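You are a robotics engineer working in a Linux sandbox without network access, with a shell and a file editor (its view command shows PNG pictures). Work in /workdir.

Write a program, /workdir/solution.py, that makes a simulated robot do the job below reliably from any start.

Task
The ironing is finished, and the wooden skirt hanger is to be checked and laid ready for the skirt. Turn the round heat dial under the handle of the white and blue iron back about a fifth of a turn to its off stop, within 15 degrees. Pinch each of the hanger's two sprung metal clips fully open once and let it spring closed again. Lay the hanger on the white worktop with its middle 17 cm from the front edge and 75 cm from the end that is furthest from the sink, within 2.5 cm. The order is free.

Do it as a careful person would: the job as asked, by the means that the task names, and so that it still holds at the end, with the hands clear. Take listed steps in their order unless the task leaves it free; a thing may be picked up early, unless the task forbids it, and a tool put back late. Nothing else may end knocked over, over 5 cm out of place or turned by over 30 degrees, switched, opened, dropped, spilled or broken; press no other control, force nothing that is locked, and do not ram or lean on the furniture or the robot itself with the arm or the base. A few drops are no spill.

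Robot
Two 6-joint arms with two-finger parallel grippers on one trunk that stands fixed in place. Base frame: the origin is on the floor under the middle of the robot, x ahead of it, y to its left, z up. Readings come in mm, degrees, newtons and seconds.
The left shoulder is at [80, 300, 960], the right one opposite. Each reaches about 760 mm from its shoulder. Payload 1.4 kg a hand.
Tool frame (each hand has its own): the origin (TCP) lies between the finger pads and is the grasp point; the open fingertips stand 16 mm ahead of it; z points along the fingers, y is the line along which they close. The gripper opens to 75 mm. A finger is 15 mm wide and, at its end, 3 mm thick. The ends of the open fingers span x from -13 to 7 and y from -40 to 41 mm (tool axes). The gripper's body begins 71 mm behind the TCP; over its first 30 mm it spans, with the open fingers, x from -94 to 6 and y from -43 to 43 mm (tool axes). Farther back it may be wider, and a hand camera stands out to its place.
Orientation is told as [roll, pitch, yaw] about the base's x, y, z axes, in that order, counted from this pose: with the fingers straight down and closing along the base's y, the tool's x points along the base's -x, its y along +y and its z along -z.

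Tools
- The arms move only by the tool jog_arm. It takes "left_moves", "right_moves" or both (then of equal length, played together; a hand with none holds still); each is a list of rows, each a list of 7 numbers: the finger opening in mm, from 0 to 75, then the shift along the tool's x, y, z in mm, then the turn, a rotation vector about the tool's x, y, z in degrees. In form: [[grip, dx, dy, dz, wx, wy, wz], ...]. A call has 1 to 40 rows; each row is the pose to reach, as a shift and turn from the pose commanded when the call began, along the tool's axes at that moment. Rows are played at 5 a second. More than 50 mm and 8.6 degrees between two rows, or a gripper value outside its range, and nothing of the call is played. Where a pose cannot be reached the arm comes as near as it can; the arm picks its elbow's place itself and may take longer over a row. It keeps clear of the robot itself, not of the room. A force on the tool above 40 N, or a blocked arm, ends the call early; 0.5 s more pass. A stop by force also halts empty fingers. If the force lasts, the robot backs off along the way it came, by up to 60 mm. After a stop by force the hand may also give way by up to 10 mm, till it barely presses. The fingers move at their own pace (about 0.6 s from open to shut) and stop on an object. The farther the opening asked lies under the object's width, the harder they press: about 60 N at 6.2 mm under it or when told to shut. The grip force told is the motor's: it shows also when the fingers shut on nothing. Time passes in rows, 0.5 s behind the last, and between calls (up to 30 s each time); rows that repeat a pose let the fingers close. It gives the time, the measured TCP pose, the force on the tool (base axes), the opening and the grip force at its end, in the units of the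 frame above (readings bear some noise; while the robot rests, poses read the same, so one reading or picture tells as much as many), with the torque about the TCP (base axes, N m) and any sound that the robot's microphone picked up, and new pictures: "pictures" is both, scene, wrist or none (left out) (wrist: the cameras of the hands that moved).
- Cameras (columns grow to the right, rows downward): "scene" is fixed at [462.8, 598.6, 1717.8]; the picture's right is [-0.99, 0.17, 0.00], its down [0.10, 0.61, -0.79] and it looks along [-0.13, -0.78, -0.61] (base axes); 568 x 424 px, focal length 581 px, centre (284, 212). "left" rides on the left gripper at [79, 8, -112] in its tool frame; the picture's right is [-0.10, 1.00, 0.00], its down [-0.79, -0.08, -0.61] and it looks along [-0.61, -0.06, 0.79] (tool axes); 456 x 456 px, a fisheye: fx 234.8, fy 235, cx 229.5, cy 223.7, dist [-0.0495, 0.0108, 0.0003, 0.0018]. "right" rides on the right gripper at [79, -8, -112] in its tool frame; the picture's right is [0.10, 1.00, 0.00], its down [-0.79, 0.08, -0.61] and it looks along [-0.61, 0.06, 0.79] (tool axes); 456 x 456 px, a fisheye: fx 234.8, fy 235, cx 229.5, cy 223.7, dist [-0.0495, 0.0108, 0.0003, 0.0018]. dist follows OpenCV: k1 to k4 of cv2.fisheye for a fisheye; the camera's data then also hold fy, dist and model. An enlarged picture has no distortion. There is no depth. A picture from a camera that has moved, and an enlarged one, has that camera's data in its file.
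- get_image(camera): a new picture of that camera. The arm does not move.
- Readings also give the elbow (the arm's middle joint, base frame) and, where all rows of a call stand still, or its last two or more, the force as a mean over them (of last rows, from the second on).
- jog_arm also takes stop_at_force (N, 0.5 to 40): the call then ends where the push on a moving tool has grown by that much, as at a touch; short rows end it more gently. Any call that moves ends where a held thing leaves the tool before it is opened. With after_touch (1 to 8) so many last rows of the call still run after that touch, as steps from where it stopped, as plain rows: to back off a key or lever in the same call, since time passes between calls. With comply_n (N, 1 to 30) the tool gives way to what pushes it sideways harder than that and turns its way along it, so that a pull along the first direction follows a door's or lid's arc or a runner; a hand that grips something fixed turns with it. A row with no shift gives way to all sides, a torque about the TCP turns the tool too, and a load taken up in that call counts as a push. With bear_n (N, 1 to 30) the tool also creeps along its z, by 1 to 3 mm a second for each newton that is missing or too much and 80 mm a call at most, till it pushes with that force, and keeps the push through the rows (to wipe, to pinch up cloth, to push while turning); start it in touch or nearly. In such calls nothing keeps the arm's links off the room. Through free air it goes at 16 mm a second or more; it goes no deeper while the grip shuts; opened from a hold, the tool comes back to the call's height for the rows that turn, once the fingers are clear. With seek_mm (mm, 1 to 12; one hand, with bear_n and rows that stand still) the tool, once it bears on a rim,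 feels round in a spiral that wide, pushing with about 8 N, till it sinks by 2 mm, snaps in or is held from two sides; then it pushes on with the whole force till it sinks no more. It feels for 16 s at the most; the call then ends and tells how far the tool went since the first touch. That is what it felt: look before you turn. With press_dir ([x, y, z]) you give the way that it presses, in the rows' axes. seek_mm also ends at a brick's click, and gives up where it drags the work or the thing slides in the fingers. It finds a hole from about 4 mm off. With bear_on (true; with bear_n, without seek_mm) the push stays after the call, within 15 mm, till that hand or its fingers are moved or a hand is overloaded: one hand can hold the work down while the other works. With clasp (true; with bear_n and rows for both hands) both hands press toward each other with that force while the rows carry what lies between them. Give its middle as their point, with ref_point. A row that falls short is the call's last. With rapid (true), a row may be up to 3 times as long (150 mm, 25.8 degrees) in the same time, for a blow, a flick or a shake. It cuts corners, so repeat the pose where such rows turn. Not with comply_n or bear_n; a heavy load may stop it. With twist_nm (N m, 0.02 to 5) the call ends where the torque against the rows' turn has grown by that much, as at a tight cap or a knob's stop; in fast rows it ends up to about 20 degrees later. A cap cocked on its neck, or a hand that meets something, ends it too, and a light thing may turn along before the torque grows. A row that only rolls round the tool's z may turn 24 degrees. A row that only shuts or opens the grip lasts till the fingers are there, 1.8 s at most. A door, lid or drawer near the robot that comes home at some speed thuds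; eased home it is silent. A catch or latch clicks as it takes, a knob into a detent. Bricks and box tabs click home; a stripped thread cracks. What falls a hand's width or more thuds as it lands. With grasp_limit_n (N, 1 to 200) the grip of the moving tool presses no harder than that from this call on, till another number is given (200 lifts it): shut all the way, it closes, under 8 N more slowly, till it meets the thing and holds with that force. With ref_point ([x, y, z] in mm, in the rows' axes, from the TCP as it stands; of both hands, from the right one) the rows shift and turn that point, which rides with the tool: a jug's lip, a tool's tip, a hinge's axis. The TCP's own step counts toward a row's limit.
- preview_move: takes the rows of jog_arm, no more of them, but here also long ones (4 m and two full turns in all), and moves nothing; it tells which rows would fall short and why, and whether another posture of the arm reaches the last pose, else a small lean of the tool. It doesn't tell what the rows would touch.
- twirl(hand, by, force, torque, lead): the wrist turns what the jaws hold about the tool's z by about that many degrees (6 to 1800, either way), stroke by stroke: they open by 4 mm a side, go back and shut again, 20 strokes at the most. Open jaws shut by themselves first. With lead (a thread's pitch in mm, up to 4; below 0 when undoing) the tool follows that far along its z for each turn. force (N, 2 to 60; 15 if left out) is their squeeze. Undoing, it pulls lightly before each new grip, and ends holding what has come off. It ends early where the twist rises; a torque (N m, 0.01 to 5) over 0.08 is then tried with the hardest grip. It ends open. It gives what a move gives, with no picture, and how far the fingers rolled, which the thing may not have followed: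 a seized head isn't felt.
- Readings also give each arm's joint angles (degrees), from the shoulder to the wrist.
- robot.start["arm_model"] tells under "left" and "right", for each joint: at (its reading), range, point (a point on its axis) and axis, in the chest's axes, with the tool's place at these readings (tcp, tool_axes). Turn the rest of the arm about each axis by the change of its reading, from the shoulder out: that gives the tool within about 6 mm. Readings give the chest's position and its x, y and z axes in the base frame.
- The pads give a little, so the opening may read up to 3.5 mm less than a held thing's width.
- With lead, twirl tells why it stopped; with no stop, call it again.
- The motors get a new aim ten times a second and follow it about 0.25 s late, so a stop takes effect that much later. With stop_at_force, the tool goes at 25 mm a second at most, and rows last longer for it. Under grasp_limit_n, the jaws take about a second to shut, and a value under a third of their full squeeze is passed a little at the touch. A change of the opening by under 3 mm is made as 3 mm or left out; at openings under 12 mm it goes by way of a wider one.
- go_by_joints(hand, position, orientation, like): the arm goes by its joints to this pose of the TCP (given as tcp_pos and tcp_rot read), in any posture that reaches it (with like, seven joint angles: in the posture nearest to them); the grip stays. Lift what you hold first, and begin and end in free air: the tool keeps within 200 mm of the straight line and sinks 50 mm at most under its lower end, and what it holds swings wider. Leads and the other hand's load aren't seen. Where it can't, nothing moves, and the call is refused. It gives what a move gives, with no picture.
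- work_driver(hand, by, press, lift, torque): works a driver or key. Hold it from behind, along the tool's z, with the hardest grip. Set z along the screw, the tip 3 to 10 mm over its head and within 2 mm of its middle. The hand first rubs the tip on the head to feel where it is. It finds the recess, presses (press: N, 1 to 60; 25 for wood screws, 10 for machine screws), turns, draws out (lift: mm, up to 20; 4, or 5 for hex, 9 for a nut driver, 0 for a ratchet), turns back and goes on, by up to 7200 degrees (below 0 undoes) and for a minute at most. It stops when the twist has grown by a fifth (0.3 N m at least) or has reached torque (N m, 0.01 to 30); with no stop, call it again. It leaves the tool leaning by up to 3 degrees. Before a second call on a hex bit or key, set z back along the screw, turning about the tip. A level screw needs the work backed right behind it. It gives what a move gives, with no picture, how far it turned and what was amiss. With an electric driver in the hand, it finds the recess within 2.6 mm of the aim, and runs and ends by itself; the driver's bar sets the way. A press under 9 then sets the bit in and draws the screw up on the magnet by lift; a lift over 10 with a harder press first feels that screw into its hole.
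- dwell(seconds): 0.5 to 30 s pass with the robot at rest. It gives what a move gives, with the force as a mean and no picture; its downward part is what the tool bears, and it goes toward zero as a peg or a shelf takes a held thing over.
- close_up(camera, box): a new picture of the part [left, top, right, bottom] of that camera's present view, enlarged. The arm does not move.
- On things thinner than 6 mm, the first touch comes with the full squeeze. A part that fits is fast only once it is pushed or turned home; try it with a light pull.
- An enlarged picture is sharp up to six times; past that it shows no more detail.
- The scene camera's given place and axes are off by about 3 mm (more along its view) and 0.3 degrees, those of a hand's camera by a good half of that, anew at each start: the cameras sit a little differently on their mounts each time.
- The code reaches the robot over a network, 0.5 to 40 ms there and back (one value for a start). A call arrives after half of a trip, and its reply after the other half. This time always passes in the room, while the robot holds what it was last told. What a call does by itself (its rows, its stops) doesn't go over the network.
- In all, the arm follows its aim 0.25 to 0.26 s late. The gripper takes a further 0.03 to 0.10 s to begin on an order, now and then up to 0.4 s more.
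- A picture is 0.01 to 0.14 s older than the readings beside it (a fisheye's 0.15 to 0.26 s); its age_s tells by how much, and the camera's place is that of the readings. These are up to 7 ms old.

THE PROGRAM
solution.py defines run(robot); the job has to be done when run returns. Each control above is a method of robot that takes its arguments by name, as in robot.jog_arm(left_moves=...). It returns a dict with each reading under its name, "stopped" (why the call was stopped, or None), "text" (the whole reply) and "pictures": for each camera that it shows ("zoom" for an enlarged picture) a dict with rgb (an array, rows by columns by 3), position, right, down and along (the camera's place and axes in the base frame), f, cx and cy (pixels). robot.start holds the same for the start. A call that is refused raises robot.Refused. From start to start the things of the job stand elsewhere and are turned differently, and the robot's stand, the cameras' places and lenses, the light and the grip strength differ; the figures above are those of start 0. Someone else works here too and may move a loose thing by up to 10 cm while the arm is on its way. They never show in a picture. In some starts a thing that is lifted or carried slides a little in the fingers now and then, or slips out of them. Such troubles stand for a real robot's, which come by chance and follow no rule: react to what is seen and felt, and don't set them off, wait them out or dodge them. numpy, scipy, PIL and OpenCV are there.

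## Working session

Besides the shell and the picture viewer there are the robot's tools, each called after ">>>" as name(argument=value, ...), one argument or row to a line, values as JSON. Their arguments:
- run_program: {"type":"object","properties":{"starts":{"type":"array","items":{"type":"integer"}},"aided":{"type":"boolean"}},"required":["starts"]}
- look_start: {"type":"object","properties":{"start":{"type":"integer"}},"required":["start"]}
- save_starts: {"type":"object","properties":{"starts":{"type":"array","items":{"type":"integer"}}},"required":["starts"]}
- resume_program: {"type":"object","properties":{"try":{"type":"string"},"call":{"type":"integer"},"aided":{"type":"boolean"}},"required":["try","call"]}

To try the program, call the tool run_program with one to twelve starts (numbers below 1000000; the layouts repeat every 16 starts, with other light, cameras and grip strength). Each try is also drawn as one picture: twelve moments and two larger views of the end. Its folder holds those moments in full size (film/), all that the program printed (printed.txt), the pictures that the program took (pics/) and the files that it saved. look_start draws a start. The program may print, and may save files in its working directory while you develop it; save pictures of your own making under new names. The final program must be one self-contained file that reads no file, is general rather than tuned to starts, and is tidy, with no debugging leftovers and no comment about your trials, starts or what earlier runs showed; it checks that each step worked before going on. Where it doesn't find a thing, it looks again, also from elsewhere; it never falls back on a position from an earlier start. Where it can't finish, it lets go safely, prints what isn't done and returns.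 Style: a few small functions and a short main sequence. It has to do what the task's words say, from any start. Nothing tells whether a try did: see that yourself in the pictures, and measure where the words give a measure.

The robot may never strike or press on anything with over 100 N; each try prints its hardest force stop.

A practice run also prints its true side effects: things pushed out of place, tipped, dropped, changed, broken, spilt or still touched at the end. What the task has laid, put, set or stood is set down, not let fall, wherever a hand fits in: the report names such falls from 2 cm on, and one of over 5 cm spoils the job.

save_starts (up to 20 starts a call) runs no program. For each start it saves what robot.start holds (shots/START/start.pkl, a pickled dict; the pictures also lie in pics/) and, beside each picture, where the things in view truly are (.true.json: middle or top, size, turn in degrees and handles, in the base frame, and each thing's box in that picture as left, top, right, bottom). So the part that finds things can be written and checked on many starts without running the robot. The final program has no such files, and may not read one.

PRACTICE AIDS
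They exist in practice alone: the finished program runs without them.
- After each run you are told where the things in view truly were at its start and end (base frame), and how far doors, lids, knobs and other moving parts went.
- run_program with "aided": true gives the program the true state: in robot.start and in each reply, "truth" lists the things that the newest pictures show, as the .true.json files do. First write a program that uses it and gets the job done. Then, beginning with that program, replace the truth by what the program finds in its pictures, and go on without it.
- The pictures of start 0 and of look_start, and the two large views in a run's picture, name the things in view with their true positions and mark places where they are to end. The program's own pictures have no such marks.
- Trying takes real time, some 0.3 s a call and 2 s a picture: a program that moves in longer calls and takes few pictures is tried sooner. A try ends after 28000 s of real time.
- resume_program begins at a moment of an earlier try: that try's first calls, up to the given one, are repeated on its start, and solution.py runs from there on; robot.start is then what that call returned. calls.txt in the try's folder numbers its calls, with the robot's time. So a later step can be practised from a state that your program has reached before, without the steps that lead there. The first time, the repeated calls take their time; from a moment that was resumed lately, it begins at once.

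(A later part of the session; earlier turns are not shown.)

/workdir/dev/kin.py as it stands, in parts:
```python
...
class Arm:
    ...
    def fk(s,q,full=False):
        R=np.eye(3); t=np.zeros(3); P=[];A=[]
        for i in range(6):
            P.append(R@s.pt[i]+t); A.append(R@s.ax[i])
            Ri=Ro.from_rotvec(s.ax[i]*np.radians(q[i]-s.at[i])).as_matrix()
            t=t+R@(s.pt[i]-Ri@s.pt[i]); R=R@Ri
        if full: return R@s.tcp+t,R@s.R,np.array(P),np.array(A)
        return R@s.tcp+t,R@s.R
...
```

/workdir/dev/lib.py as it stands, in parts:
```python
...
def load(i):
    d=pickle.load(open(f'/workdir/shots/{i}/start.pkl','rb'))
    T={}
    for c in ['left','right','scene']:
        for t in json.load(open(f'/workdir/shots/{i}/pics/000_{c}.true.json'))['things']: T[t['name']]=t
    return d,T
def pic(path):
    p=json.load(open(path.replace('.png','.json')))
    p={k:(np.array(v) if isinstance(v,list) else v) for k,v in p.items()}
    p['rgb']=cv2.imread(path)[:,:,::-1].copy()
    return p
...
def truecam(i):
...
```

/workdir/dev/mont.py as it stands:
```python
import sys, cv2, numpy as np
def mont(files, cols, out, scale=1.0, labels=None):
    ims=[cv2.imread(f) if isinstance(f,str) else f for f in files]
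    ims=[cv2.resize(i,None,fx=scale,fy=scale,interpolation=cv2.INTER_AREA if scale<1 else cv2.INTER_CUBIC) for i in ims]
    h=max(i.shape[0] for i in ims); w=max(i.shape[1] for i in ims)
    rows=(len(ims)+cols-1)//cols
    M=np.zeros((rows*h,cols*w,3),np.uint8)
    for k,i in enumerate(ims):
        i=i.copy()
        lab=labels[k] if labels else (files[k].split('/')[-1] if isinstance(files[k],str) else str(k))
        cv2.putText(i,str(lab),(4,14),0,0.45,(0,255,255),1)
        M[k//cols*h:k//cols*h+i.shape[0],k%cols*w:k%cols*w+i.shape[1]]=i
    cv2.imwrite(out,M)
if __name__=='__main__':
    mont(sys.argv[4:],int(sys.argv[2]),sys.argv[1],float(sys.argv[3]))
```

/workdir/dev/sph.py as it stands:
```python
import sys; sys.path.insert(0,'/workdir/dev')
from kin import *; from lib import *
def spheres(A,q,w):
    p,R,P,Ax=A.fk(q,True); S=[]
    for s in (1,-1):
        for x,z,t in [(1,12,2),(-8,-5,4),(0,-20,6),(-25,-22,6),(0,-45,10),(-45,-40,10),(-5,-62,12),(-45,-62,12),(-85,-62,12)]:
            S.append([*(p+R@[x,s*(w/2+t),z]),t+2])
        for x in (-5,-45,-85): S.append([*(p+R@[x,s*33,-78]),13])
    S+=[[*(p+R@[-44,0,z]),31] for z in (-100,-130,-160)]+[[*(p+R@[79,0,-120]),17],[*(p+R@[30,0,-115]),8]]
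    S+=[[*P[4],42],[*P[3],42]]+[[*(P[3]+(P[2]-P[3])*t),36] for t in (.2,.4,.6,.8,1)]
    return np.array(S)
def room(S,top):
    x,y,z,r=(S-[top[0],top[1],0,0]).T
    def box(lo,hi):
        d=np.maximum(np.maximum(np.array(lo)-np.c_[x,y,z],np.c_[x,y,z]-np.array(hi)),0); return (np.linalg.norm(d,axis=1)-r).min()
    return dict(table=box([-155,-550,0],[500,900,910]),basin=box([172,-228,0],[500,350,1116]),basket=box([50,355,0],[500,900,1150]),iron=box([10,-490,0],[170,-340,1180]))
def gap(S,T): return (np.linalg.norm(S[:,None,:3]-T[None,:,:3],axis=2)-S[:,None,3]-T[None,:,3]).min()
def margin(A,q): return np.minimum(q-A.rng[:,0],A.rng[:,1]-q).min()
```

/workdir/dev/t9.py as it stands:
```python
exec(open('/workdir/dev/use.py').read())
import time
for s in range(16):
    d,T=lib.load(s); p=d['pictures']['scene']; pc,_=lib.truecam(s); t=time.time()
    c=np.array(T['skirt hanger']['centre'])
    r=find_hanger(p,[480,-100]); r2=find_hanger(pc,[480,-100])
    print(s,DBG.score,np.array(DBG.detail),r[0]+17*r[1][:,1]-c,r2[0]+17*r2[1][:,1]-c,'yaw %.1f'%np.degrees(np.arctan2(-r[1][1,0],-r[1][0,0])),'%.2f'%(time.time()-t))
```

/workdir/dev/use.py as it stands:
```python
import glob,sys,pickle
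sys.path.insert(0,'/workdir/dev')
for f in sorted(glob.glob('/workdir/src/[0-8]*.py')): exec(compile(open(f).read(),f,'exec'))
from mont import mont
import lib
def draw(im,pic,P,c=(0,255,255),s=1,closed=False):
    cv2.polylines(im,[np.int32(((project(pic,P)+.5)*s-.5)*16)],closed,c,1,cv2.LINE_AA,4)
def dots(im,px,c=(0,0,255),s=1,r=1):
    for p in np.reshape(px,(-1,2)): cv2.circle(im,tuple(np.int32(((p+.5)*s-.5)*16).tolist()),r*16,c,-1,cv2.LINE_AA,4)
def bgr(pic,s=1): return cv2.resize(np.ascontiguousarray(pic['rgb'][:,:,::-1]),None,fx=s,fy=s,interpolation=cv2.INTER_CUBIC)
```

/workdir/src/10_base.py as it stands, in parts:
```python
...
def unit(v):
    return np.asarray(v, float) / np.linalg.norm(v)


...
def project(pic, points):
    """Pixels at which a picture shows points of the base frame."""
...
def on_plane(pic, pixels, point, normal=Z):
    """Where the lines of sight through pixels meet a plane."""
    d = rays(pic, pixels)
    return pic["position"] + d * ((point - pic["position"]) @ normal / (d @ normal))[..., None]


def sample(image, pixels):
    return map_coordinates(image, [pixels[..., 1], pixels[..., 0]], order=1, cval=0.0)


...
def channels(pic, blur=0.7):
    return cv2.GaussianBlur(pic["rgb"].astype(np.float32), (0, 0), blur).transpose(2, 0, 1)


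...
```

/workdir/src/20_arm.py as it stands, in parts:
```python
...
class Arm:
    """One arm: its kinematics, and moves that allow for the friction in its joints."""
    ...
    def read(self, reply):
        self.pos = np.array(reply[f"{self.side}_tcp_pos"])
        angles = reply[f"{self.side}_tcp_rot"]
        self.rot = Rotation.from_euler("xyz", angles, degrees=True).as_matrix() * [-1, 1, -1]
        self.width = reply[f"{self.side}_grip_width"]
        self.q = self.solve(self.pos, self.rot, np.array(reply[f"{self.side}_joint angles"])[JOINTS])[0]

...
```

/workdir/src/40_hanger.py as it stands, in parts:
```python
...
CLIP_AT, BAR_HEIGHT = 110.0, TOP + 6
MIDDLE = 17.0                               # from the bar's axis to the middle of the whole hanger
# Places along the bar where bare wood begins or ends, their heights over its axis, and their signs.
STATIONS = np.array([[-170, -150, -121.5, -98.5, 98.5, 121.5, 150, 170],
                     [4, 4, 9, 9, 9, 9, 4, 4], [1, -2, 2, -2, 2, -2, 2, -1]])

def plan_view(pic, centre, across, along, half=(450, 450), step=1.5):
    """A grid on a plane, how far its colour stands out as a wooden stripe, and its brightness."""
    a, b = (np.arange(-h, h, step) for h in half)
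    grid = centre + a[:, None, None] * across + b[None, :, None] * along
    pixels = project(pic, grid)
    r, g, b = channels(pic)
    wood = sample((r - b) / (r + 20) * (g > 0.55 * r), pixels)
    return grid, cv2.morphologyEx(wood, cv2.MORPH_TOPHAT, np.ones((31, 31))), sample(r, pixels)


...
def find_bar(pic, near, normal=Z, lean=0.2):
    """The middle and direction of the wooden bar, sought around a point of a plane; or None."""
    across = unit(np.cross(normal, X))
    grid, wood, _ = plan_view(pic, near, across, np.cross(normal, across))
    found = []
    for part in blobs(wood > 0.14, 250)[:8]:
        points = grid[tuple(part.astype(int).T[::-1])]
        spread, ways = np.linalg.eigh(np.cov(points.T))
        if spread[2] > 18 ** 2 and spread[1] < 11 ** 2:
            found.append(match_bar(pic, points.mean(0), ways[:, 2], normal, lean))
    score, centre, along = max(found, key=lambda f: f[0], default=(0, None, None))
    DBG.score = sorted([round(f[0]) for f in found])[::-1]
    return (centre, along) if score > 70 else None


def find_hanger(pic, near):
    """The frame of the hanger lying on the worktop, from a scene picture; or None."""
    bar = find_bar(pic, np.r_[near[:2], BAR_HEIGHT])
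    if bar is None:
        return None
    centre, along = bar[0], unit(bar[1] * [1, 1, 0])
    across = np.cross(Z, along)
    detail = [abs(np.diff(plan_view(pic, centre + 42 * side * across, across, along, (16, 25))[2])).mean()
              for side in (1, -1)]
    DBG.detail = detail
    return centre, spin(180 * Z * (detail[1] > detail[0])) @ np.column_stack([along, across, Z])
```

>>> run_program(
  starts=[1],
  aided=true,
)

```text
start 1: the program crashed; ended at 10 s after 9 calls; force stops 0; side effects: none; picture: runs/011_start1/film.png
truly, at the start (base frame, mm): steam iron heat dial middle [625.0, -471.0, 1018.0], turned to 70.0 degrees (shut 0.0, open 270.0); skirt hanger left clip middle [629.0, -260.0, 923.0], turned to -0.0 degrees (shut 0.0, open 22.0); skirt hanger right clip middle [409.0, -260.0, 923.0], turned to -0.0 degrees (shut 0.0, open 22.0); skirt hanger middle [519.0, -281.0, 916.0], turned -180.0 degrees; white worktop top [530.0, -50.0, 910.0], turned -180.0 degrees; washer programme dial middle [349.0, 270.0, 754.0], turned to 0.0 degrees (shut 0.0, open 300.0); washer start button middle [355.0, 473.0, 730.0], slid to -0.0 (shut 0.0, open 3.0); washer extra rinse button middle [355.0, 517.0, 730.0], slid to -0.0 (shut 0.0, open 3.0); washer spin speed button middle [355.0, 561.0, 730.0], slid to -0.0 (shut 0.0, open 3.0); bucket handle middle [399.0, 81.0, 666.0], turned to -0.0 degrees (shut 0.0, open 200.0); boiler mains switch middle [261.0, -587.0, 1101.0], turned to 10.0 degrees (shut -10.0, open 10.0); steam iron middle [619.0, -469.0, 1035.0], turned 160.0 degrees; steam iron cord middle [671.0, -538.0, 918.0]; bucket middle [452.0, 5.0, 601.0], turned -180.0 degrees
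truly, at the end (base frame, mm): steam iron heat dial middle [625.0, -471.0, 1018.0], turned to 70.0 degrees (shut 0.0, open 270.0); skirt hanger left clip middle [629.0, -260.0, 923.0], turned to -0.0 degrees (shut 0.0, open 22.0); skirt hanger right clip middle [409.0, -260.0, 923.0], turned to -0.0 degrees (shut 0.0, open 22.0); skirt hanger middle [519.0, -281.0, 916.0], turned -180.0 degrees; white worktop top [530.0, -50.0, 910.0], turned -180.0 degrees; washer programme dial middle [349.0, 270.0, 754.0], turned to 0.0 degrees (shut 0.0, open 300.0); washer start button middle [355.0, 473.0, 730.0], slid to -0.0 (shut 0.0, open 3.0); steam iron middle [619.0, -469.0, 1035.0], turned 160.0 degrees; washer extra rinse button middle [355.0, 517.0, 730.0], slid to -0.0 (shut 0.0, open 3.0); washer spin speed button middle [355.0, 561.0, 730.0], slid to -0.0 (shut 0.0, open 3.0); steam iron cord middle [671.0, -538.0, 918.0]; bucket handle middle [399.0, 81.0, 666.0], turned to -0.0 degrees (shut 0.0, open 200.0); stuffed rag bag middle [810.0, -394.0, 942.0]; sponge middle [835.0, -188.0, 930.0]; boiler mains switch middle [261.0, -587.0, 1101.0], turned to 10.0 degrees (shut -10.0, open 10.0); sponge middle [835.0, -108.0, 930.0]
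truly, parts that move: steam iron heat dial turns from 0 (shut) to 270 (open) degrees: 70 at the start, 70 to 70 on the way, 70 at the end; skirt hanger left clip turns from 0 (shut) to 22 (open) degrees: -0 at the start, -0 to -0 on the way, -0 at the end; skirt hanger right clip turns from 0 (shut) to 22 (open) degrees: -0 at the start, -0 to -0 on the way, -0 at the end; washer programme dial turns from 0 (shut) to 300 (open) degrees: 0 at the start, 0 to 0 on the way, 0 at the end; washer start button slides from 0 (shut) to 3 (open) mm: -0 at the start, -0 to -0 on the way, -0 at the end; washer extra rinse button slides from 0 (shut) to 3 (open) mm: -0 at the start, -0 to -0 on the way, -0 at the end; washer spin speed button slides from 0 (shut) to 3 (open) mm: -0 at the start, -0 to -0 on the way, -0 at the end; bucket handle turns from 0 (shut) to 200 (open) degrees: -0 at the start, -0 to -0 on the way, -0 at the end
[ 524.9 -290.9  916.1] [-1.  0.  0.] {'name': 'skirt hanger', 'centre': [519.0, -281.0, 916.0], 'size': [300.0, 81.0, 12.0], 'yaw': -180.0, 'tilt': 0, 'foot_top_z': [910.0, 922.0]}
1 20
[135] (array([ 517.7, -276. ,  925.7]), array([-1.,  0.,  0.]))
[131] (array([ 519.3, -276.5,  928.3]), array([-1. , -0. , -0.1]))
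Traceback (most recent call last):
  File "solution.py", line 478, in run
    H.slide(pos+off,grip_pose(c,end*A[:,0],l)[1]); p=picture(robot,'right')
    ~~~~~~~^^^^^^^^^^^^^^^^^^^^^^^^^^^^^^^^^^^^^^
  File "solution.py", line 210, in slide
    path.append(self.goal(start + t * (end - start), spin((t - 1) * turn) @ (self.rot if rot is None else rot), path[-1]))
                ~~~~~~~~~^^^^^^^^^^^^^^^^^^^^^^^^^^^^^^^^^^^^^^^^^^^^^^^^^^^^^^^^^^^^^^^^^^^^^^^^^^^^^^^^^^^^^^^^^^^^^^^^
  File "solution.py", line 194, in goal
    raise Trouble(f"a pose is out of the {self.side} arm's reach")
<run_path>.Trouble: a pose is out of the right arm's reach
```

```bash
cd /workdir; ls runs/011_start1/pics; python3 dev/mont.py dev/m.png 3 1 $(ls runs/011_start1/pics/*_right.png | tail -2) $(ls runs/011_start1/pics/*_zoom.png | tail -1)
```

```text
000_left.json
000_left.png
000_right.json
000_right.png
000_scene.json
000_scene.png
002_scene.json
002_scene.png
005_right.json
005_right.png
006_zoom.json
006_zoom.png
009_right.json
009_right.png
010_zoom.json
010_zoom.png
```

View /workdir/dev/m.png

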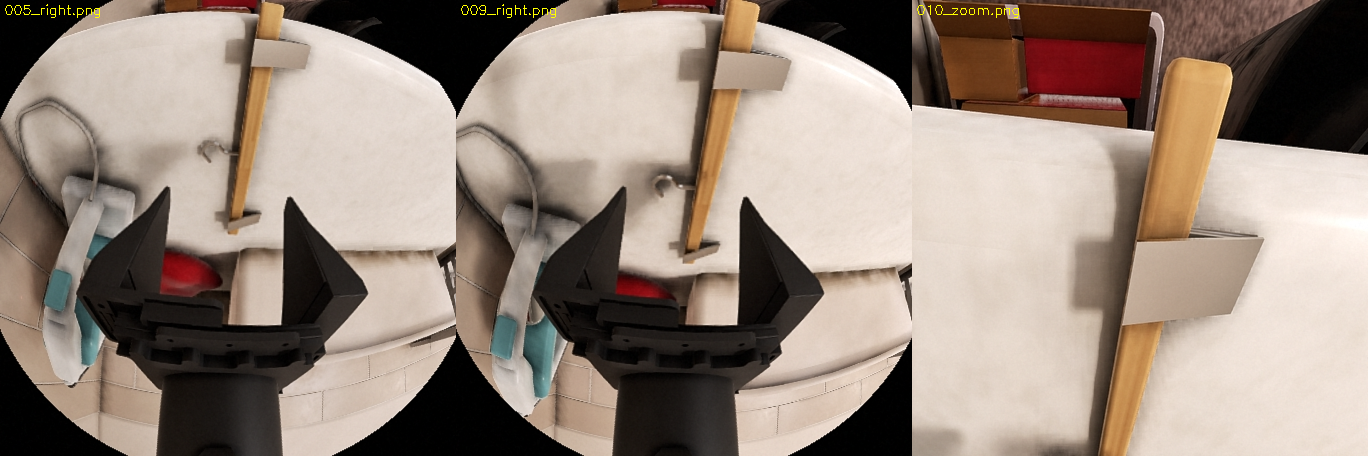

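```bash
cd /workdir; cat > dev/t11.py <<'E'
exec(open('/workdir/dev/use.py').read())
p=lib.pic('runs/011_start1/pics/009_right.png'); z=lib.pic('runs/011_start1/pics/010_zoom.png')
c,a=find_bar(p,np.array([520,-280,916.]),lean=3); a=a*np.sign(-a[0]); print(c,a,p['position'])
u=unit(np.cross(Z,a)); A=np.c_[a,u,np.cross(a,u)]
def m(pic,px,w): return (on_plane(pic,np.array(px,float),c+w*A[:,2],A[:,2])-c)@A
print('cam',(p['position']-c)@A)
for name,px,w in [('bar hook edge',[[1160-912,100],[1140-912,220],[1120-912,340]],3),('bar jaw edge',[[1226-912,105],[1196-912,220],[1160-912,340]],3),('lever end',[[1137-912,240],[1122-912,325]],17),('jaw end',[[1264-912,238],[1232-912,314]],-2.5),('end',[[1200-912,59]],0)]: print(name,m(z,px,w).tolist().__repr__()[:0],m(z,px,w).round(1).tolist())
print('hook',m(p,[[654-456,184],[665-456,174],[664-456,196]],0))
E
python3 dev/t11.py
```

```text
[ 519.4 -276.5  928.2] [-1.  -0.  -0.1] [ 371.2 -297.9 1046.9]
cam [139.8  19.5 128.8]
bar hook edge  [[144.3, 4.7, 3.0], [123.3, 4.7, 3.0], [89.5, 4.6, 3.0]]
bar jaw edge  [[144.9, -11.7, 3.0], [124.7, -12.2, 3.0], [91.0, -11.2, 3.0]]
lever end  [[121.2, 6.2, 17.0], [99.8, 6.4, 17.0]]
jaw end  [[121.9, -37.1, -2.5], [100.4, -37.3, -2.5]]
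end  [[150.6, -3.4, -0.0]]
hook [[13.3 38.   0. ]
 [24.3 29.6  0. ]
 [ 0.4 30.1  0. ]]
```

```bash
cd /workdir
python3 - <<'E'
s=open('src/40_hanger.py').read()
s=s.replace("wood = sample((r - b) / (r + 20) * (g > 0.55 * r), pixels)","wood = sample((r - b) * (g > 0.55 * r), pixels)").replace("wood > 0.14","wood > 22")
s=s.replace("MIDDLE = 17.0 ","MIDDLE = 7.0  ").replace("-121.5, -98.5, 98.5, 121.5","-121, -99, 99, 121").replace("centre + 42 * side * across, across, along, (16, 25)","centre + 34 * side * across, across, along, (15, 25)")
open('src/40_hanger.py','w').write(s)
E
sed -i 's/17\*r/7*r/g' dev/t9.py; python3 dev/t9.py; python3 dev/t11.py
```

```text
0 [141, 72, 33, 28] [5.5 0.7] [ 1.2 -8.9  0.1] [ 0.4 -1.1  0.1] yaw 0.4 0.41
1 [123, 76, -1] [3.9 0.6] [  7.1 -17.7   0. ] [ 1.4 -0.4  0. ] yaw -0.1 0.37
2 [130] [2.6 0.5] [-6.5 -1.8  0. ] [ 1.7 -0.8  0.1] yaw -0.2 0.20
3 [142, 40] [6.9 0.7] [ 4.6 -7.6  0.3] [0.7 0.8 0.2] yaw 0.0 0.24
4 [143, 7] [4.9 0.8] [-4.8 -5.8  0.2] [ 1.1 -0.6  0.1] yaw -0.4 0.27
5 [127, 35] [4.7 0.6] [ -2.3 -12.2   0.1] [ 2.1 -1.6  0.1] yaw 0.1 0.27
6 [144, 39, 26] [6.8 0.8] [-1.1 -6.8  0.2] [ 0.9 -0.9  0.1] yaw 0.0 0.32
7 [123, 84, 58, 30] [6.4 0.6] [-7.9 -8.5 -0. ] [-0.1 -1.   0.1] yaw 0.4 0.40
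8 [136, 26] [5.4 0.6] [ 1.7 -0.7  0.1] [1.7 0.  0. ] yaw -0.6 0.28
9 [144, 12] [4.6 0.4] [ 3.2 -2.6 -0. ] [-0.  -0.8  0.1] yaw 0.2 0.26
10 [137, 95, 65, 28] [6.1 0.5] [ 2.8 -4.6  0.1] [ 0.6 -0.4  0.1] yaw 0.0 0.40
11 [137, 100, 2] [5.6 0.5] [-3.4  2.6  0.1] [ 0.6 -2.1  0. ] yaw 0.2 0.36
12 [141, 91, 44, 6] [4.7 0.8] [  3.9 -10.3   0.1] [ 0.6 -1.4  0.1] yaw 0.4 0.42
13 [138, 73, 59, 37] [7.3 1.1] [ 3.1 -7.6  0.2] [0.1 0.7 0.1] yaw 0.2 0.40
14 [133] [4.6 0.7] [ 1.2 -5.1  0.1] [ 1.1 -0.6  0.1] yaw -0.3 0.20
15 [139, 84, 8] [5.6 0.6] [-6.3  1.1  0.1] [ 0.4 -1.4  0. ] yaw 0.3 0.34
[ 519.7 -272.8  917.2] [-1. -0. -0.] [ 371.2 -297.9 1046.9]
cam [147.7  23.9 130.9]
bar hook edge  [[144.4, 8.9, 3.0], [122.9, 8.6, 3.0], [87.2, 8.1, 3.0]]
bar jaw edge  [[145.1, -7.7, 3.0], [124.4, -8.7, 3.0], [88.8, -8.3, 3.0]]
lever end  [[121.5, 10.1, 17.0], [98.9, 10.1, 17.0]]
jaw end  [[121.3, -34.3, -2.5], [98.8, -35.2, -2.5]]
end  [[150.6, 0.8, -0.0]]
hook [[  2.   43.3   0. ]
 [ 14.8  34.2  -0. ]
 [-12.9  34.7   0. ]]
```

```bash
cd /workdir; sed -i 's/\[1, -2, 2, -2, 2, -2, 2, -1\]/[1, -2, 4, -4, 4, -4, 2, -1]/; s/if score > 70/if score > 100/' src/40_hanger.py; python3 dev/t9.py | cut -c1-100; python3 - <<'E'
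exec(open('/workdir/dev/use.py').read())
import json
for s in range(16):
    d,T=lib.load(s); p=d['pictures']['scene']; o=[]
    for t in json.load(open(f'/workdir/shots/{s}/pics/000_scene.true.json'))['things']:
        if 'box' in t and t['name'] in ('steam iron heat dial','skirt hanger left clip','skirt hanger right clip'):
            b=np.array(t['box']); o.append((b[:2]+b[2:])/2-project(p,t['centre']))
    print(s,[k for k in p if k not in ('rgb','position','right','down','along','f','cx','cy','age_s')],p['rgb'].shape[:2],round(p['f']),p['cx'],p['cy'],*o)
E
```

```text
0 [179, 105, 52, 29] [5.5 0.7] [ 1.2 -8.9  0.2] [ 0.4 -1.1  0.1] yaw 0.4 0.38
1 [157, 107, 38] [3.9 0.6] [  7.  -17.7   0.1] [ 1.4 -0.4  0. ] yaw -0.1 0.36
2 [157] [2.6 0.5] [-6.2 -1.8  0. ] [ 2.  -0.8  0.1] yaw -0.2 0.19
3 [181, 58] [6.8 0.6] [ 4.6 -7.5  0.4] [1.2 0.8 0.2] yaw 0.0 0.23
4 [177, 50] [4.9 0.8] [-4.7 -5.8  0.3] [ 1.2 -0.5  0.2] yaw -0.4 0.25
5 [151, 55] [4.7 0.6] [ -2.3 -12.1   0.1] [ 2.1 -1.6  0. ] yaw 0.1 0.26
6 [181, 54, 46] [6.8 0.8] [-1.1 -6.8  0.2] [ 0.9 -0.9  0.1] yaw -0.0 0.28
7 [159, 83, 77, 46] [6.4 0.6] [-6.5 -8.1  0.5] [-0.  -0.9  0.2] yaw 0.4 0.33
8 [173, 64] [5.4 0.6] [ 1.7 -0.6  0.1] [1.7 0.  0. ] yaw -0.6 0.21
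9 [182, 49] [4.6 0.4] [ 3.3 -2.8 -0.3] [-0.1 -0.9 -0.1] yaw 0.2 0.21
10 [168, 96, 69, 55] [6.1 0.5] [ 2.8 -4.6  0.2] [ 0.6 -0.4  0.1] yaw 0.0 0.32
11 [179, 78, 42] [5.6 0.5] [-3.4  2.6  0. ] [ 0.6 -2.1  0.1] yaw 0.2 0.27
12 [175, 87, 73, 47] [4.7 0.8] [  3.8 -10.3   0.2] [ 0.4 -1.3  0.1] yaw 0.4 0.35
13 [171, 86, 76, 56] [7.3 1.1] [ 3.1 -7.3  0.5] [-0.   0.7  0.1] yaw 0.2 0.39
14 [166] [4.6 0.7] [ 1.4 -5.   0.2] [ 1.2 -0.6  0.1] yaw -0.3 0.22
15 [173, 83, 48] [5.6 0.6] [-6.4  1.1  0.1] [ 0.5 -1.4  0.2] yaw 0.3 0.36
0 [] (424, 568) 581 284.0 212.0 [-1.8 -2. ] [-0.4 -3. ] [-0.7 -3.3]
1 [] (424, 568) 551 284.0 212.0 [-1.7 -4.8] [-1.2 -5.3] [-1.1 -4.9]
2 [] (424, 568) 388 284.0 212.0 [2.1 1.4] [2.9 0.3] [2.6 0.4]
3 [] (424, 568) 574 284.0 212.0 [-3.  -2.5] [-3.6 -2.6] [-3.  -2.7]
4 [] (424, 568) 412 284.0 212.0 [ 1.4 -1.6] [ 2.1 -1.6] [ 2.2 -1.7]
5 [] (424, 568) 450 284.0 212.0 [ 2.  -2.4] [ 2.4 -2.6] [ 2.5 -2.7]
6 [] (424, 568) 582 284.0 212.0 [ 0.8 -1.8] [ 0.2 -3.2] [-0.9 -2.9]
7 [] (424, 568) 582 284.0 212.0 [ 1.6 -3.2] [ 1.4 -4.2] [ 1.4 -4.6]
8 [] (424, 568) 554 284.0 212.0 [0.9 0. ] [-0.9 -0.5] [-0.7 -0.2]
9 [] (424, 568) 483 284.0 212.0 [-1.   0.8] [-2.   0.3] [-1.9 -0.5]
10 [] (424, 568) 582 284.0 212.0 [-1.1 -0.5] [-1.8 -1.7] [-2.3 -1.3]
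11 [] (424, 568) 434 284.0 212.0 [3.3 2. ] [ 2.5 -0.1] [1.4 0.3]
12 [] (424, 568) 582 284.0 212.0 [-1.9 -1.4] [-2.2 -2. ] [-2.1 -2.6]
13 [] (424, 568) 582 284.0 212.0 [-3.2 -2.2] [-3.  -2.1] [-2.1 -2.3]
14 [] (424, 568) 496 284.0 212.0 [ 0.4 -1. ] [ 0.3 -2. ] [ 0.1 -1.4]
15 [] (424, 568) 582 284.0 212.0 [3.1 0.3] [ 2.9 -0.4] [ 2.5 -0.5]
```

```bash
cd /workdir; sed -i 's/if score > 100/if score > 120/' src/40_hanger.py; cat > dev/t12.py <<'E'
exec(open('/workdir/dev/use.py').read())
np.set_printoptions(linewidth=200)
xs=np.arange(-180,-124,3.); print('   ',xs.astype(int))
for s in range(16):
    pc,T=lib.truecam(s); top=np.array(T['steam iron heat dial']['centre'])-[95,-421,108]
    ys=np.arange(-300,100,5.); gx,gy=np.meshgrid(xs,ys); P=top+np.stack([gx-0.02*(gy-200),gy,gx*0],-1)
    g=sample(channels(pc,0.3)[1],project(pc,P)); ok=g[:,-1]>0.8*np.percentile(g[:,-1],80)
    print('%2d'%s,np.median(g[ok],0).astype(int),np.int32(pc['position']-top)[[0,2]])
ys=np.arange(-580,-500,4.); print(ys.astype(int))
for s in range(16):
    pc,T=lib.truecam(s); top=np.array(T['steam iron heat dial']['centre'])-[95,-421,108]
    gy,gx=np.meshgrid(ys,np.arange(-125,0,3.)); P=top+np.stack([gx,gy,gx*0],-1)
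    r,g,b=[sample(k,project(pc,P)) for k in channels(pc,0.3)]; ok=g.min(1)>50
    if ok.any(): print('%2d'%s,np.median(100*(r-g)[ok]/r[ok],0).round().astype(int),np.median(g[ok],0).astype(int)[4:14])
E
python3 dev/t12.py
```

```text
    [-180 -177 -174 -171 -168 -165 -162 -159 -156 -153 -150 -147 -144 -141 -138 -135 -132 -129 -126]
 0 [145 145 144 144 143 142 142 142 138 171 233 221 217 214 216 216 216 213 212] [-17 807]
 1 [127  63  37  36  33  39  50  57 151 233 232 229 225 223 223 223 222 222 221] [-153 1198]
 2 [ 82  80  77  74 105 178 185 182 189 197 200 200 199 197 197 196 195 193 190] [-502  814]
 3 [ 72  82  90 111 106 114 121 119 122 112 208 209 205 203 205 206 208 205 206] [133 751]
 4 [ 94  96 101 102 109 107 109 104 103  96 222 220 215 211 212 211 212 209 208] [ 24 752]
 5 [128 128 127 127 126 122 122 120 116 236 241 235 230 225 227 227 227 225 222] [-136  778]
 6 [142 150 152 154 151 148 146 149 144 142 201 253 249 247 247 248 247 245 242] [148 825]
 7 [144 147 148 143 143 145 143 145 144 139 207 249 236 232 232 232 231 228 227] [284 777]
 8 [104 105 102 102 103 104 105 104 104  91 191 199 194 190 190 191 192 189 188] [ 72 884]
 9 [ 98  94  93  91  91  88  87  86  84 108 218 241 232 227 228 227 227 226 225] [318 974]
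10 [147 147 146 146 147 147 146 146 146 141 181 250 242 237 235 237 237 235 234] [193 722]
11 [ 79  79  76  78  83  84  90  88  83  79 163 251 248 242 238 238 240 238 236] [189 968]
12 [ 73  70  74  71  71  72  71  64  58 108 243 250 239 233 235 234 233 231 229] [ 235 1193]
13 [132 133 133 135 135 137 136 134 130 122 237 250 240 236 236 236 234 232 230] [172 663]
14 [111 111 110 110 109 108 105 122 179 198 199 197 195 192 193 194 194 191 190] [-221  881]
15 [ 86  92  93  96  93  93  94  95  91  84 196 241 230 228 227 227 226 224 222] [ 320 1132]
[-580 -576 -572 -568 -564 -560 -556 -552 -548 -544 -540 -536 -532 -528 -524 -520 -516 -512 -508 -504]
 0 [12 12 11 12 11 12 12 11 10  8  7  5  4  4  4  4  4  4  4  3] [90 84 79 79 79 75 68 70 78 75]
 1 [17 17 17 18 19 19 19 18 17 16 15 13 13 13 13 13 12 11 11 11] [118 112 105 104 102 102  93 102 109 115]
 3 [11 11 11 11 11 11 11 10  8  6  5  4  4  4  4  4  4  4  4  3] [104 102 100  94 101  99 101 114 119 123]
 4 [12 12 12 12 12 12 12 11  9  7  5  5  4  4  5  5  5  5  5  5] [ 90  87  84  81  85  86  85  93  99 101]
 5 [15 16 16 16 16 16 15 15 13 10  9  8  7  7  7  7  7  7  6  6] [104 103 101  96  96 104 115 122 124 113]
 6 [10 10 10 11 11 12 12 12 11  9  6  4  2  3  3  3  3  3  2  2] [130 122 112 106 101 103 104 101 112 121]
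 7 [17 17 17 17 17 18 18 17 16 13 11 11 11 11 11 11 10 10 10 10] [99 90 87 85 84 86 90 88 97 95]
 8 [13 13 14 13 13 14 14 14 13 10  8  5  5  5  5  5  5  5  5  4] [85 78 72 69 64 65 62 64 74 78]
 9 [ 9  9 10 10 10  9  9  9  8  6  3  2  2  2  2  2  3  2  2  2] [107  99  93  90  88  84  81  90  94  93]
10 [10 11 11 12 12 12 12 12 10  8  6  4  4  4  4  4  3  3  3  3] [112 106 103 100  97 103 111 116 117 113]
11 [14 15 15 15 15 15 16 15 14 13 11  8  7  7  8  8  8  8  8  8] [121 115 107 104  99  97  85  90  99  97]
12 [14 14 14 14 14 14 14 13 12 11  9  8  8  8  9  8  8  7  7  7] [96 92 88 88 84 69 70 75 75 73]
13 [10 10 10 10 10 10  9  9  7  4  2  2  1  2  2  2  2  2  2  2] [ 95  92  89  83  86  92 101 109 102 102]
14 [ 8  8  8  8  9  8  8  7  5  2 -1 -2 -2 -3 -3 -3 -3 -2 -2 -3] [79 77 75 72 69 70 79 84 85 83]
15 [-1 -1 -2 -2 -2 -3 -5 -5 -3 -1  0  0  0  1  3  4  5  6  6  5] [212 220 200 199 235 235 231 210 197 167]
```

```bash
cd /workdir; cat > dev/t13.py <<'E'
exec(open('/workdir/dev/use.py').read())
import sph,kin
d,T=lib.load(0); A={h:kin.Arm(d,h) for h in ('left','right')}; print(A['right'].rng.T)
rng=np.random.default_rng(0); C=[]
for s in range(16):
    d,T=lib.load(s); top=np.array(T['steam iron heat dial']['centre'])-[95,-421,108]; C.append((top,d['pictures']['scene']['position']))
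print(np.array([c for t,c in C]).T)
def sp(h,q):
    S=sph.spheres(A[h],np.array(q,float),75); p,R,P,Ax=A[h].fk(np.array(q,float),True)
    return np.vstack([S,[[*(P[1]+(P[2]-P[1])*t),40] for t in np.linspace(0,1,6)]])
def occ(S,cam,pts):
    d=pts-cam; L=np.linalg.norm(d,axis=1); d/=L[:,None]; v=S[:,:3]-cam; t=np.clip(v@d.T,0,L); dist=np.linalg.norm(v[:,None]-t[...,None]*d[None],axis=2)-S[:,3:4]
    return (dist.min(0)<0).mean()
def test(h,q):
    S=sp(h,q); o=[]
    for top,_ in C:
        for _,cam in C:
            sets=[[[x,-545,0] for x in range(-125,0,20)],[[x,y,0] for x in range(-170,150,40) for y in (-230,-150,-50)],[[x,y,0] for x in range(-130,150,40) for y in (150,250)],[[-150,y,0] for y in range(-300,300,50)]]
            o.append([occ(S,cam,top+np.array(p,float)) for p in sets])
    o=np.array(o); print(h,q,A[h].fk(np.array(q,float))[0],'mean',(o.mean(0)*100).round(),'max',(o.max(0)*100).round(),'x range',S[:,0].min().round(),S[:,0].max().round(),'y',S[:,1].min().round(),S[:,1].max().round())
for q in ([0,4,90,85,90,0],[0,2,45,85,90,0],[-15,2,30,85,90,0],[-25,2,60,85,90,0],[-25,2,100,80,90,0],[0,2,115,80,90,0],[25,2,100,80,90,0]): test('right',q)
for q in ([0,4,90,85,90,0],[40,4,90,85,90,0],[60,4,90,85,90,0],[80,4,90,85,90,0]): test('left',q)
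E
python3 dev/t13.py
```

```text
[[-148.  -88.    2.  -88.    2. -118.]
 [ 173.  118.  175.   88.  178.  118.]]
[[ 462.8  376.7  -22.3  663.4  554.1  393.8  628.   764.6  552.2  798.8  673.2  669.8  715.4  652.   258.5  800.9]
 [ 598.6  656.6  628.   600.1  623.9  613.2  534.8  505.9  495.1  406.2  598.8  325.3  805.7  648.3  534.   813.5]
 [1717.8 2108.7 1724.8 1661.1 1662.2 1688.2 1735.6 1687.3 1794.8 1884.7 1632.2 1878.5 2103.4 1573.8 1791.2 2042.3]]
right [0, 4, 90, 85, 90, 0] [ 307.1 -300.  1025. ] mean [15.  0.  0.  2.] max [100.   8.   0.  17.] x range 80.0 391.0 y -350.0 -250.0
right [0, 2, 45, 85, 90, 0] [ 376.5 -300.  1241.3] mean [1. 0. 0. 0.] max [43.  0.  0.  0.] x range 80.0 387.0 y -350.0 -250.0
right [-15, 2, 30, 85, 90, 0] [ 351.9 -378.2 1315.1] mean [0. 0. 0. 0.] max [0. 0. 0. 0.] x range 79.0 372.0 y -422.0 -305.0
right [-25, 2, 60, 85, 90, 0] [ 342.1 -431.6 1166.3] mean [0. 0. 0. 0.] max [14.  0.  0.  0.] x range 78.0 397.0 y -492.0 -308.0
right [-25, 2, 100, 80, 90, 0] [ 267.4 -396.8  992.9] mean [6. 0. 0. 0.] max [71.  0.  0.  8.] x range 78.0 367.0 y -478.0 -308.0
right [0, 2, 115, 80, 90, 0] [ 222.3 -300.   949.1] mean [9. 1. 0. 4.] max [100.  17.   0.  42.] x range 80.0 351.0 y -350.0 -251.0
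right [25, 2, 100, 80, 90, 0] [ 267.4 -203.2  992.9] mean [7. 3. 0. 6.] max [100.  33.   0.  42.] x range 78.0 367.0 y -292.0 -122.0
left [0, 4, 90, 85, 90, 0] [ 307.1  300.  1025.1] mean [ 0.  0. 11.  8.] max [  0.   4. 100.  58.] x range 80.0 391.0 y 250.0 349.0
left [40, 4, 90, 85, 90, 0] [ 249.3  141.1 1025.1] mean [0. 5. 1. 6.] max [ 0. 62. 29. 50.] x range 75.0 345.0 y 49.0 287.0
left [60, 4, 90, 85, 90, 0] [ 183.5   85.9 1025.1] mean [0. 2. 0. 3.] max [ 0. 42.  0. 67.] x range 70.0 268.0 y -12.0 283.0
left [80, 4, 90, 85, 90, 0] [ 102.8   56.5 1025.1] mean [0. 0. 0. 0.] max [0. 0. 0. 0.] x range 55.0 166.0 y -35.0 280.0
```

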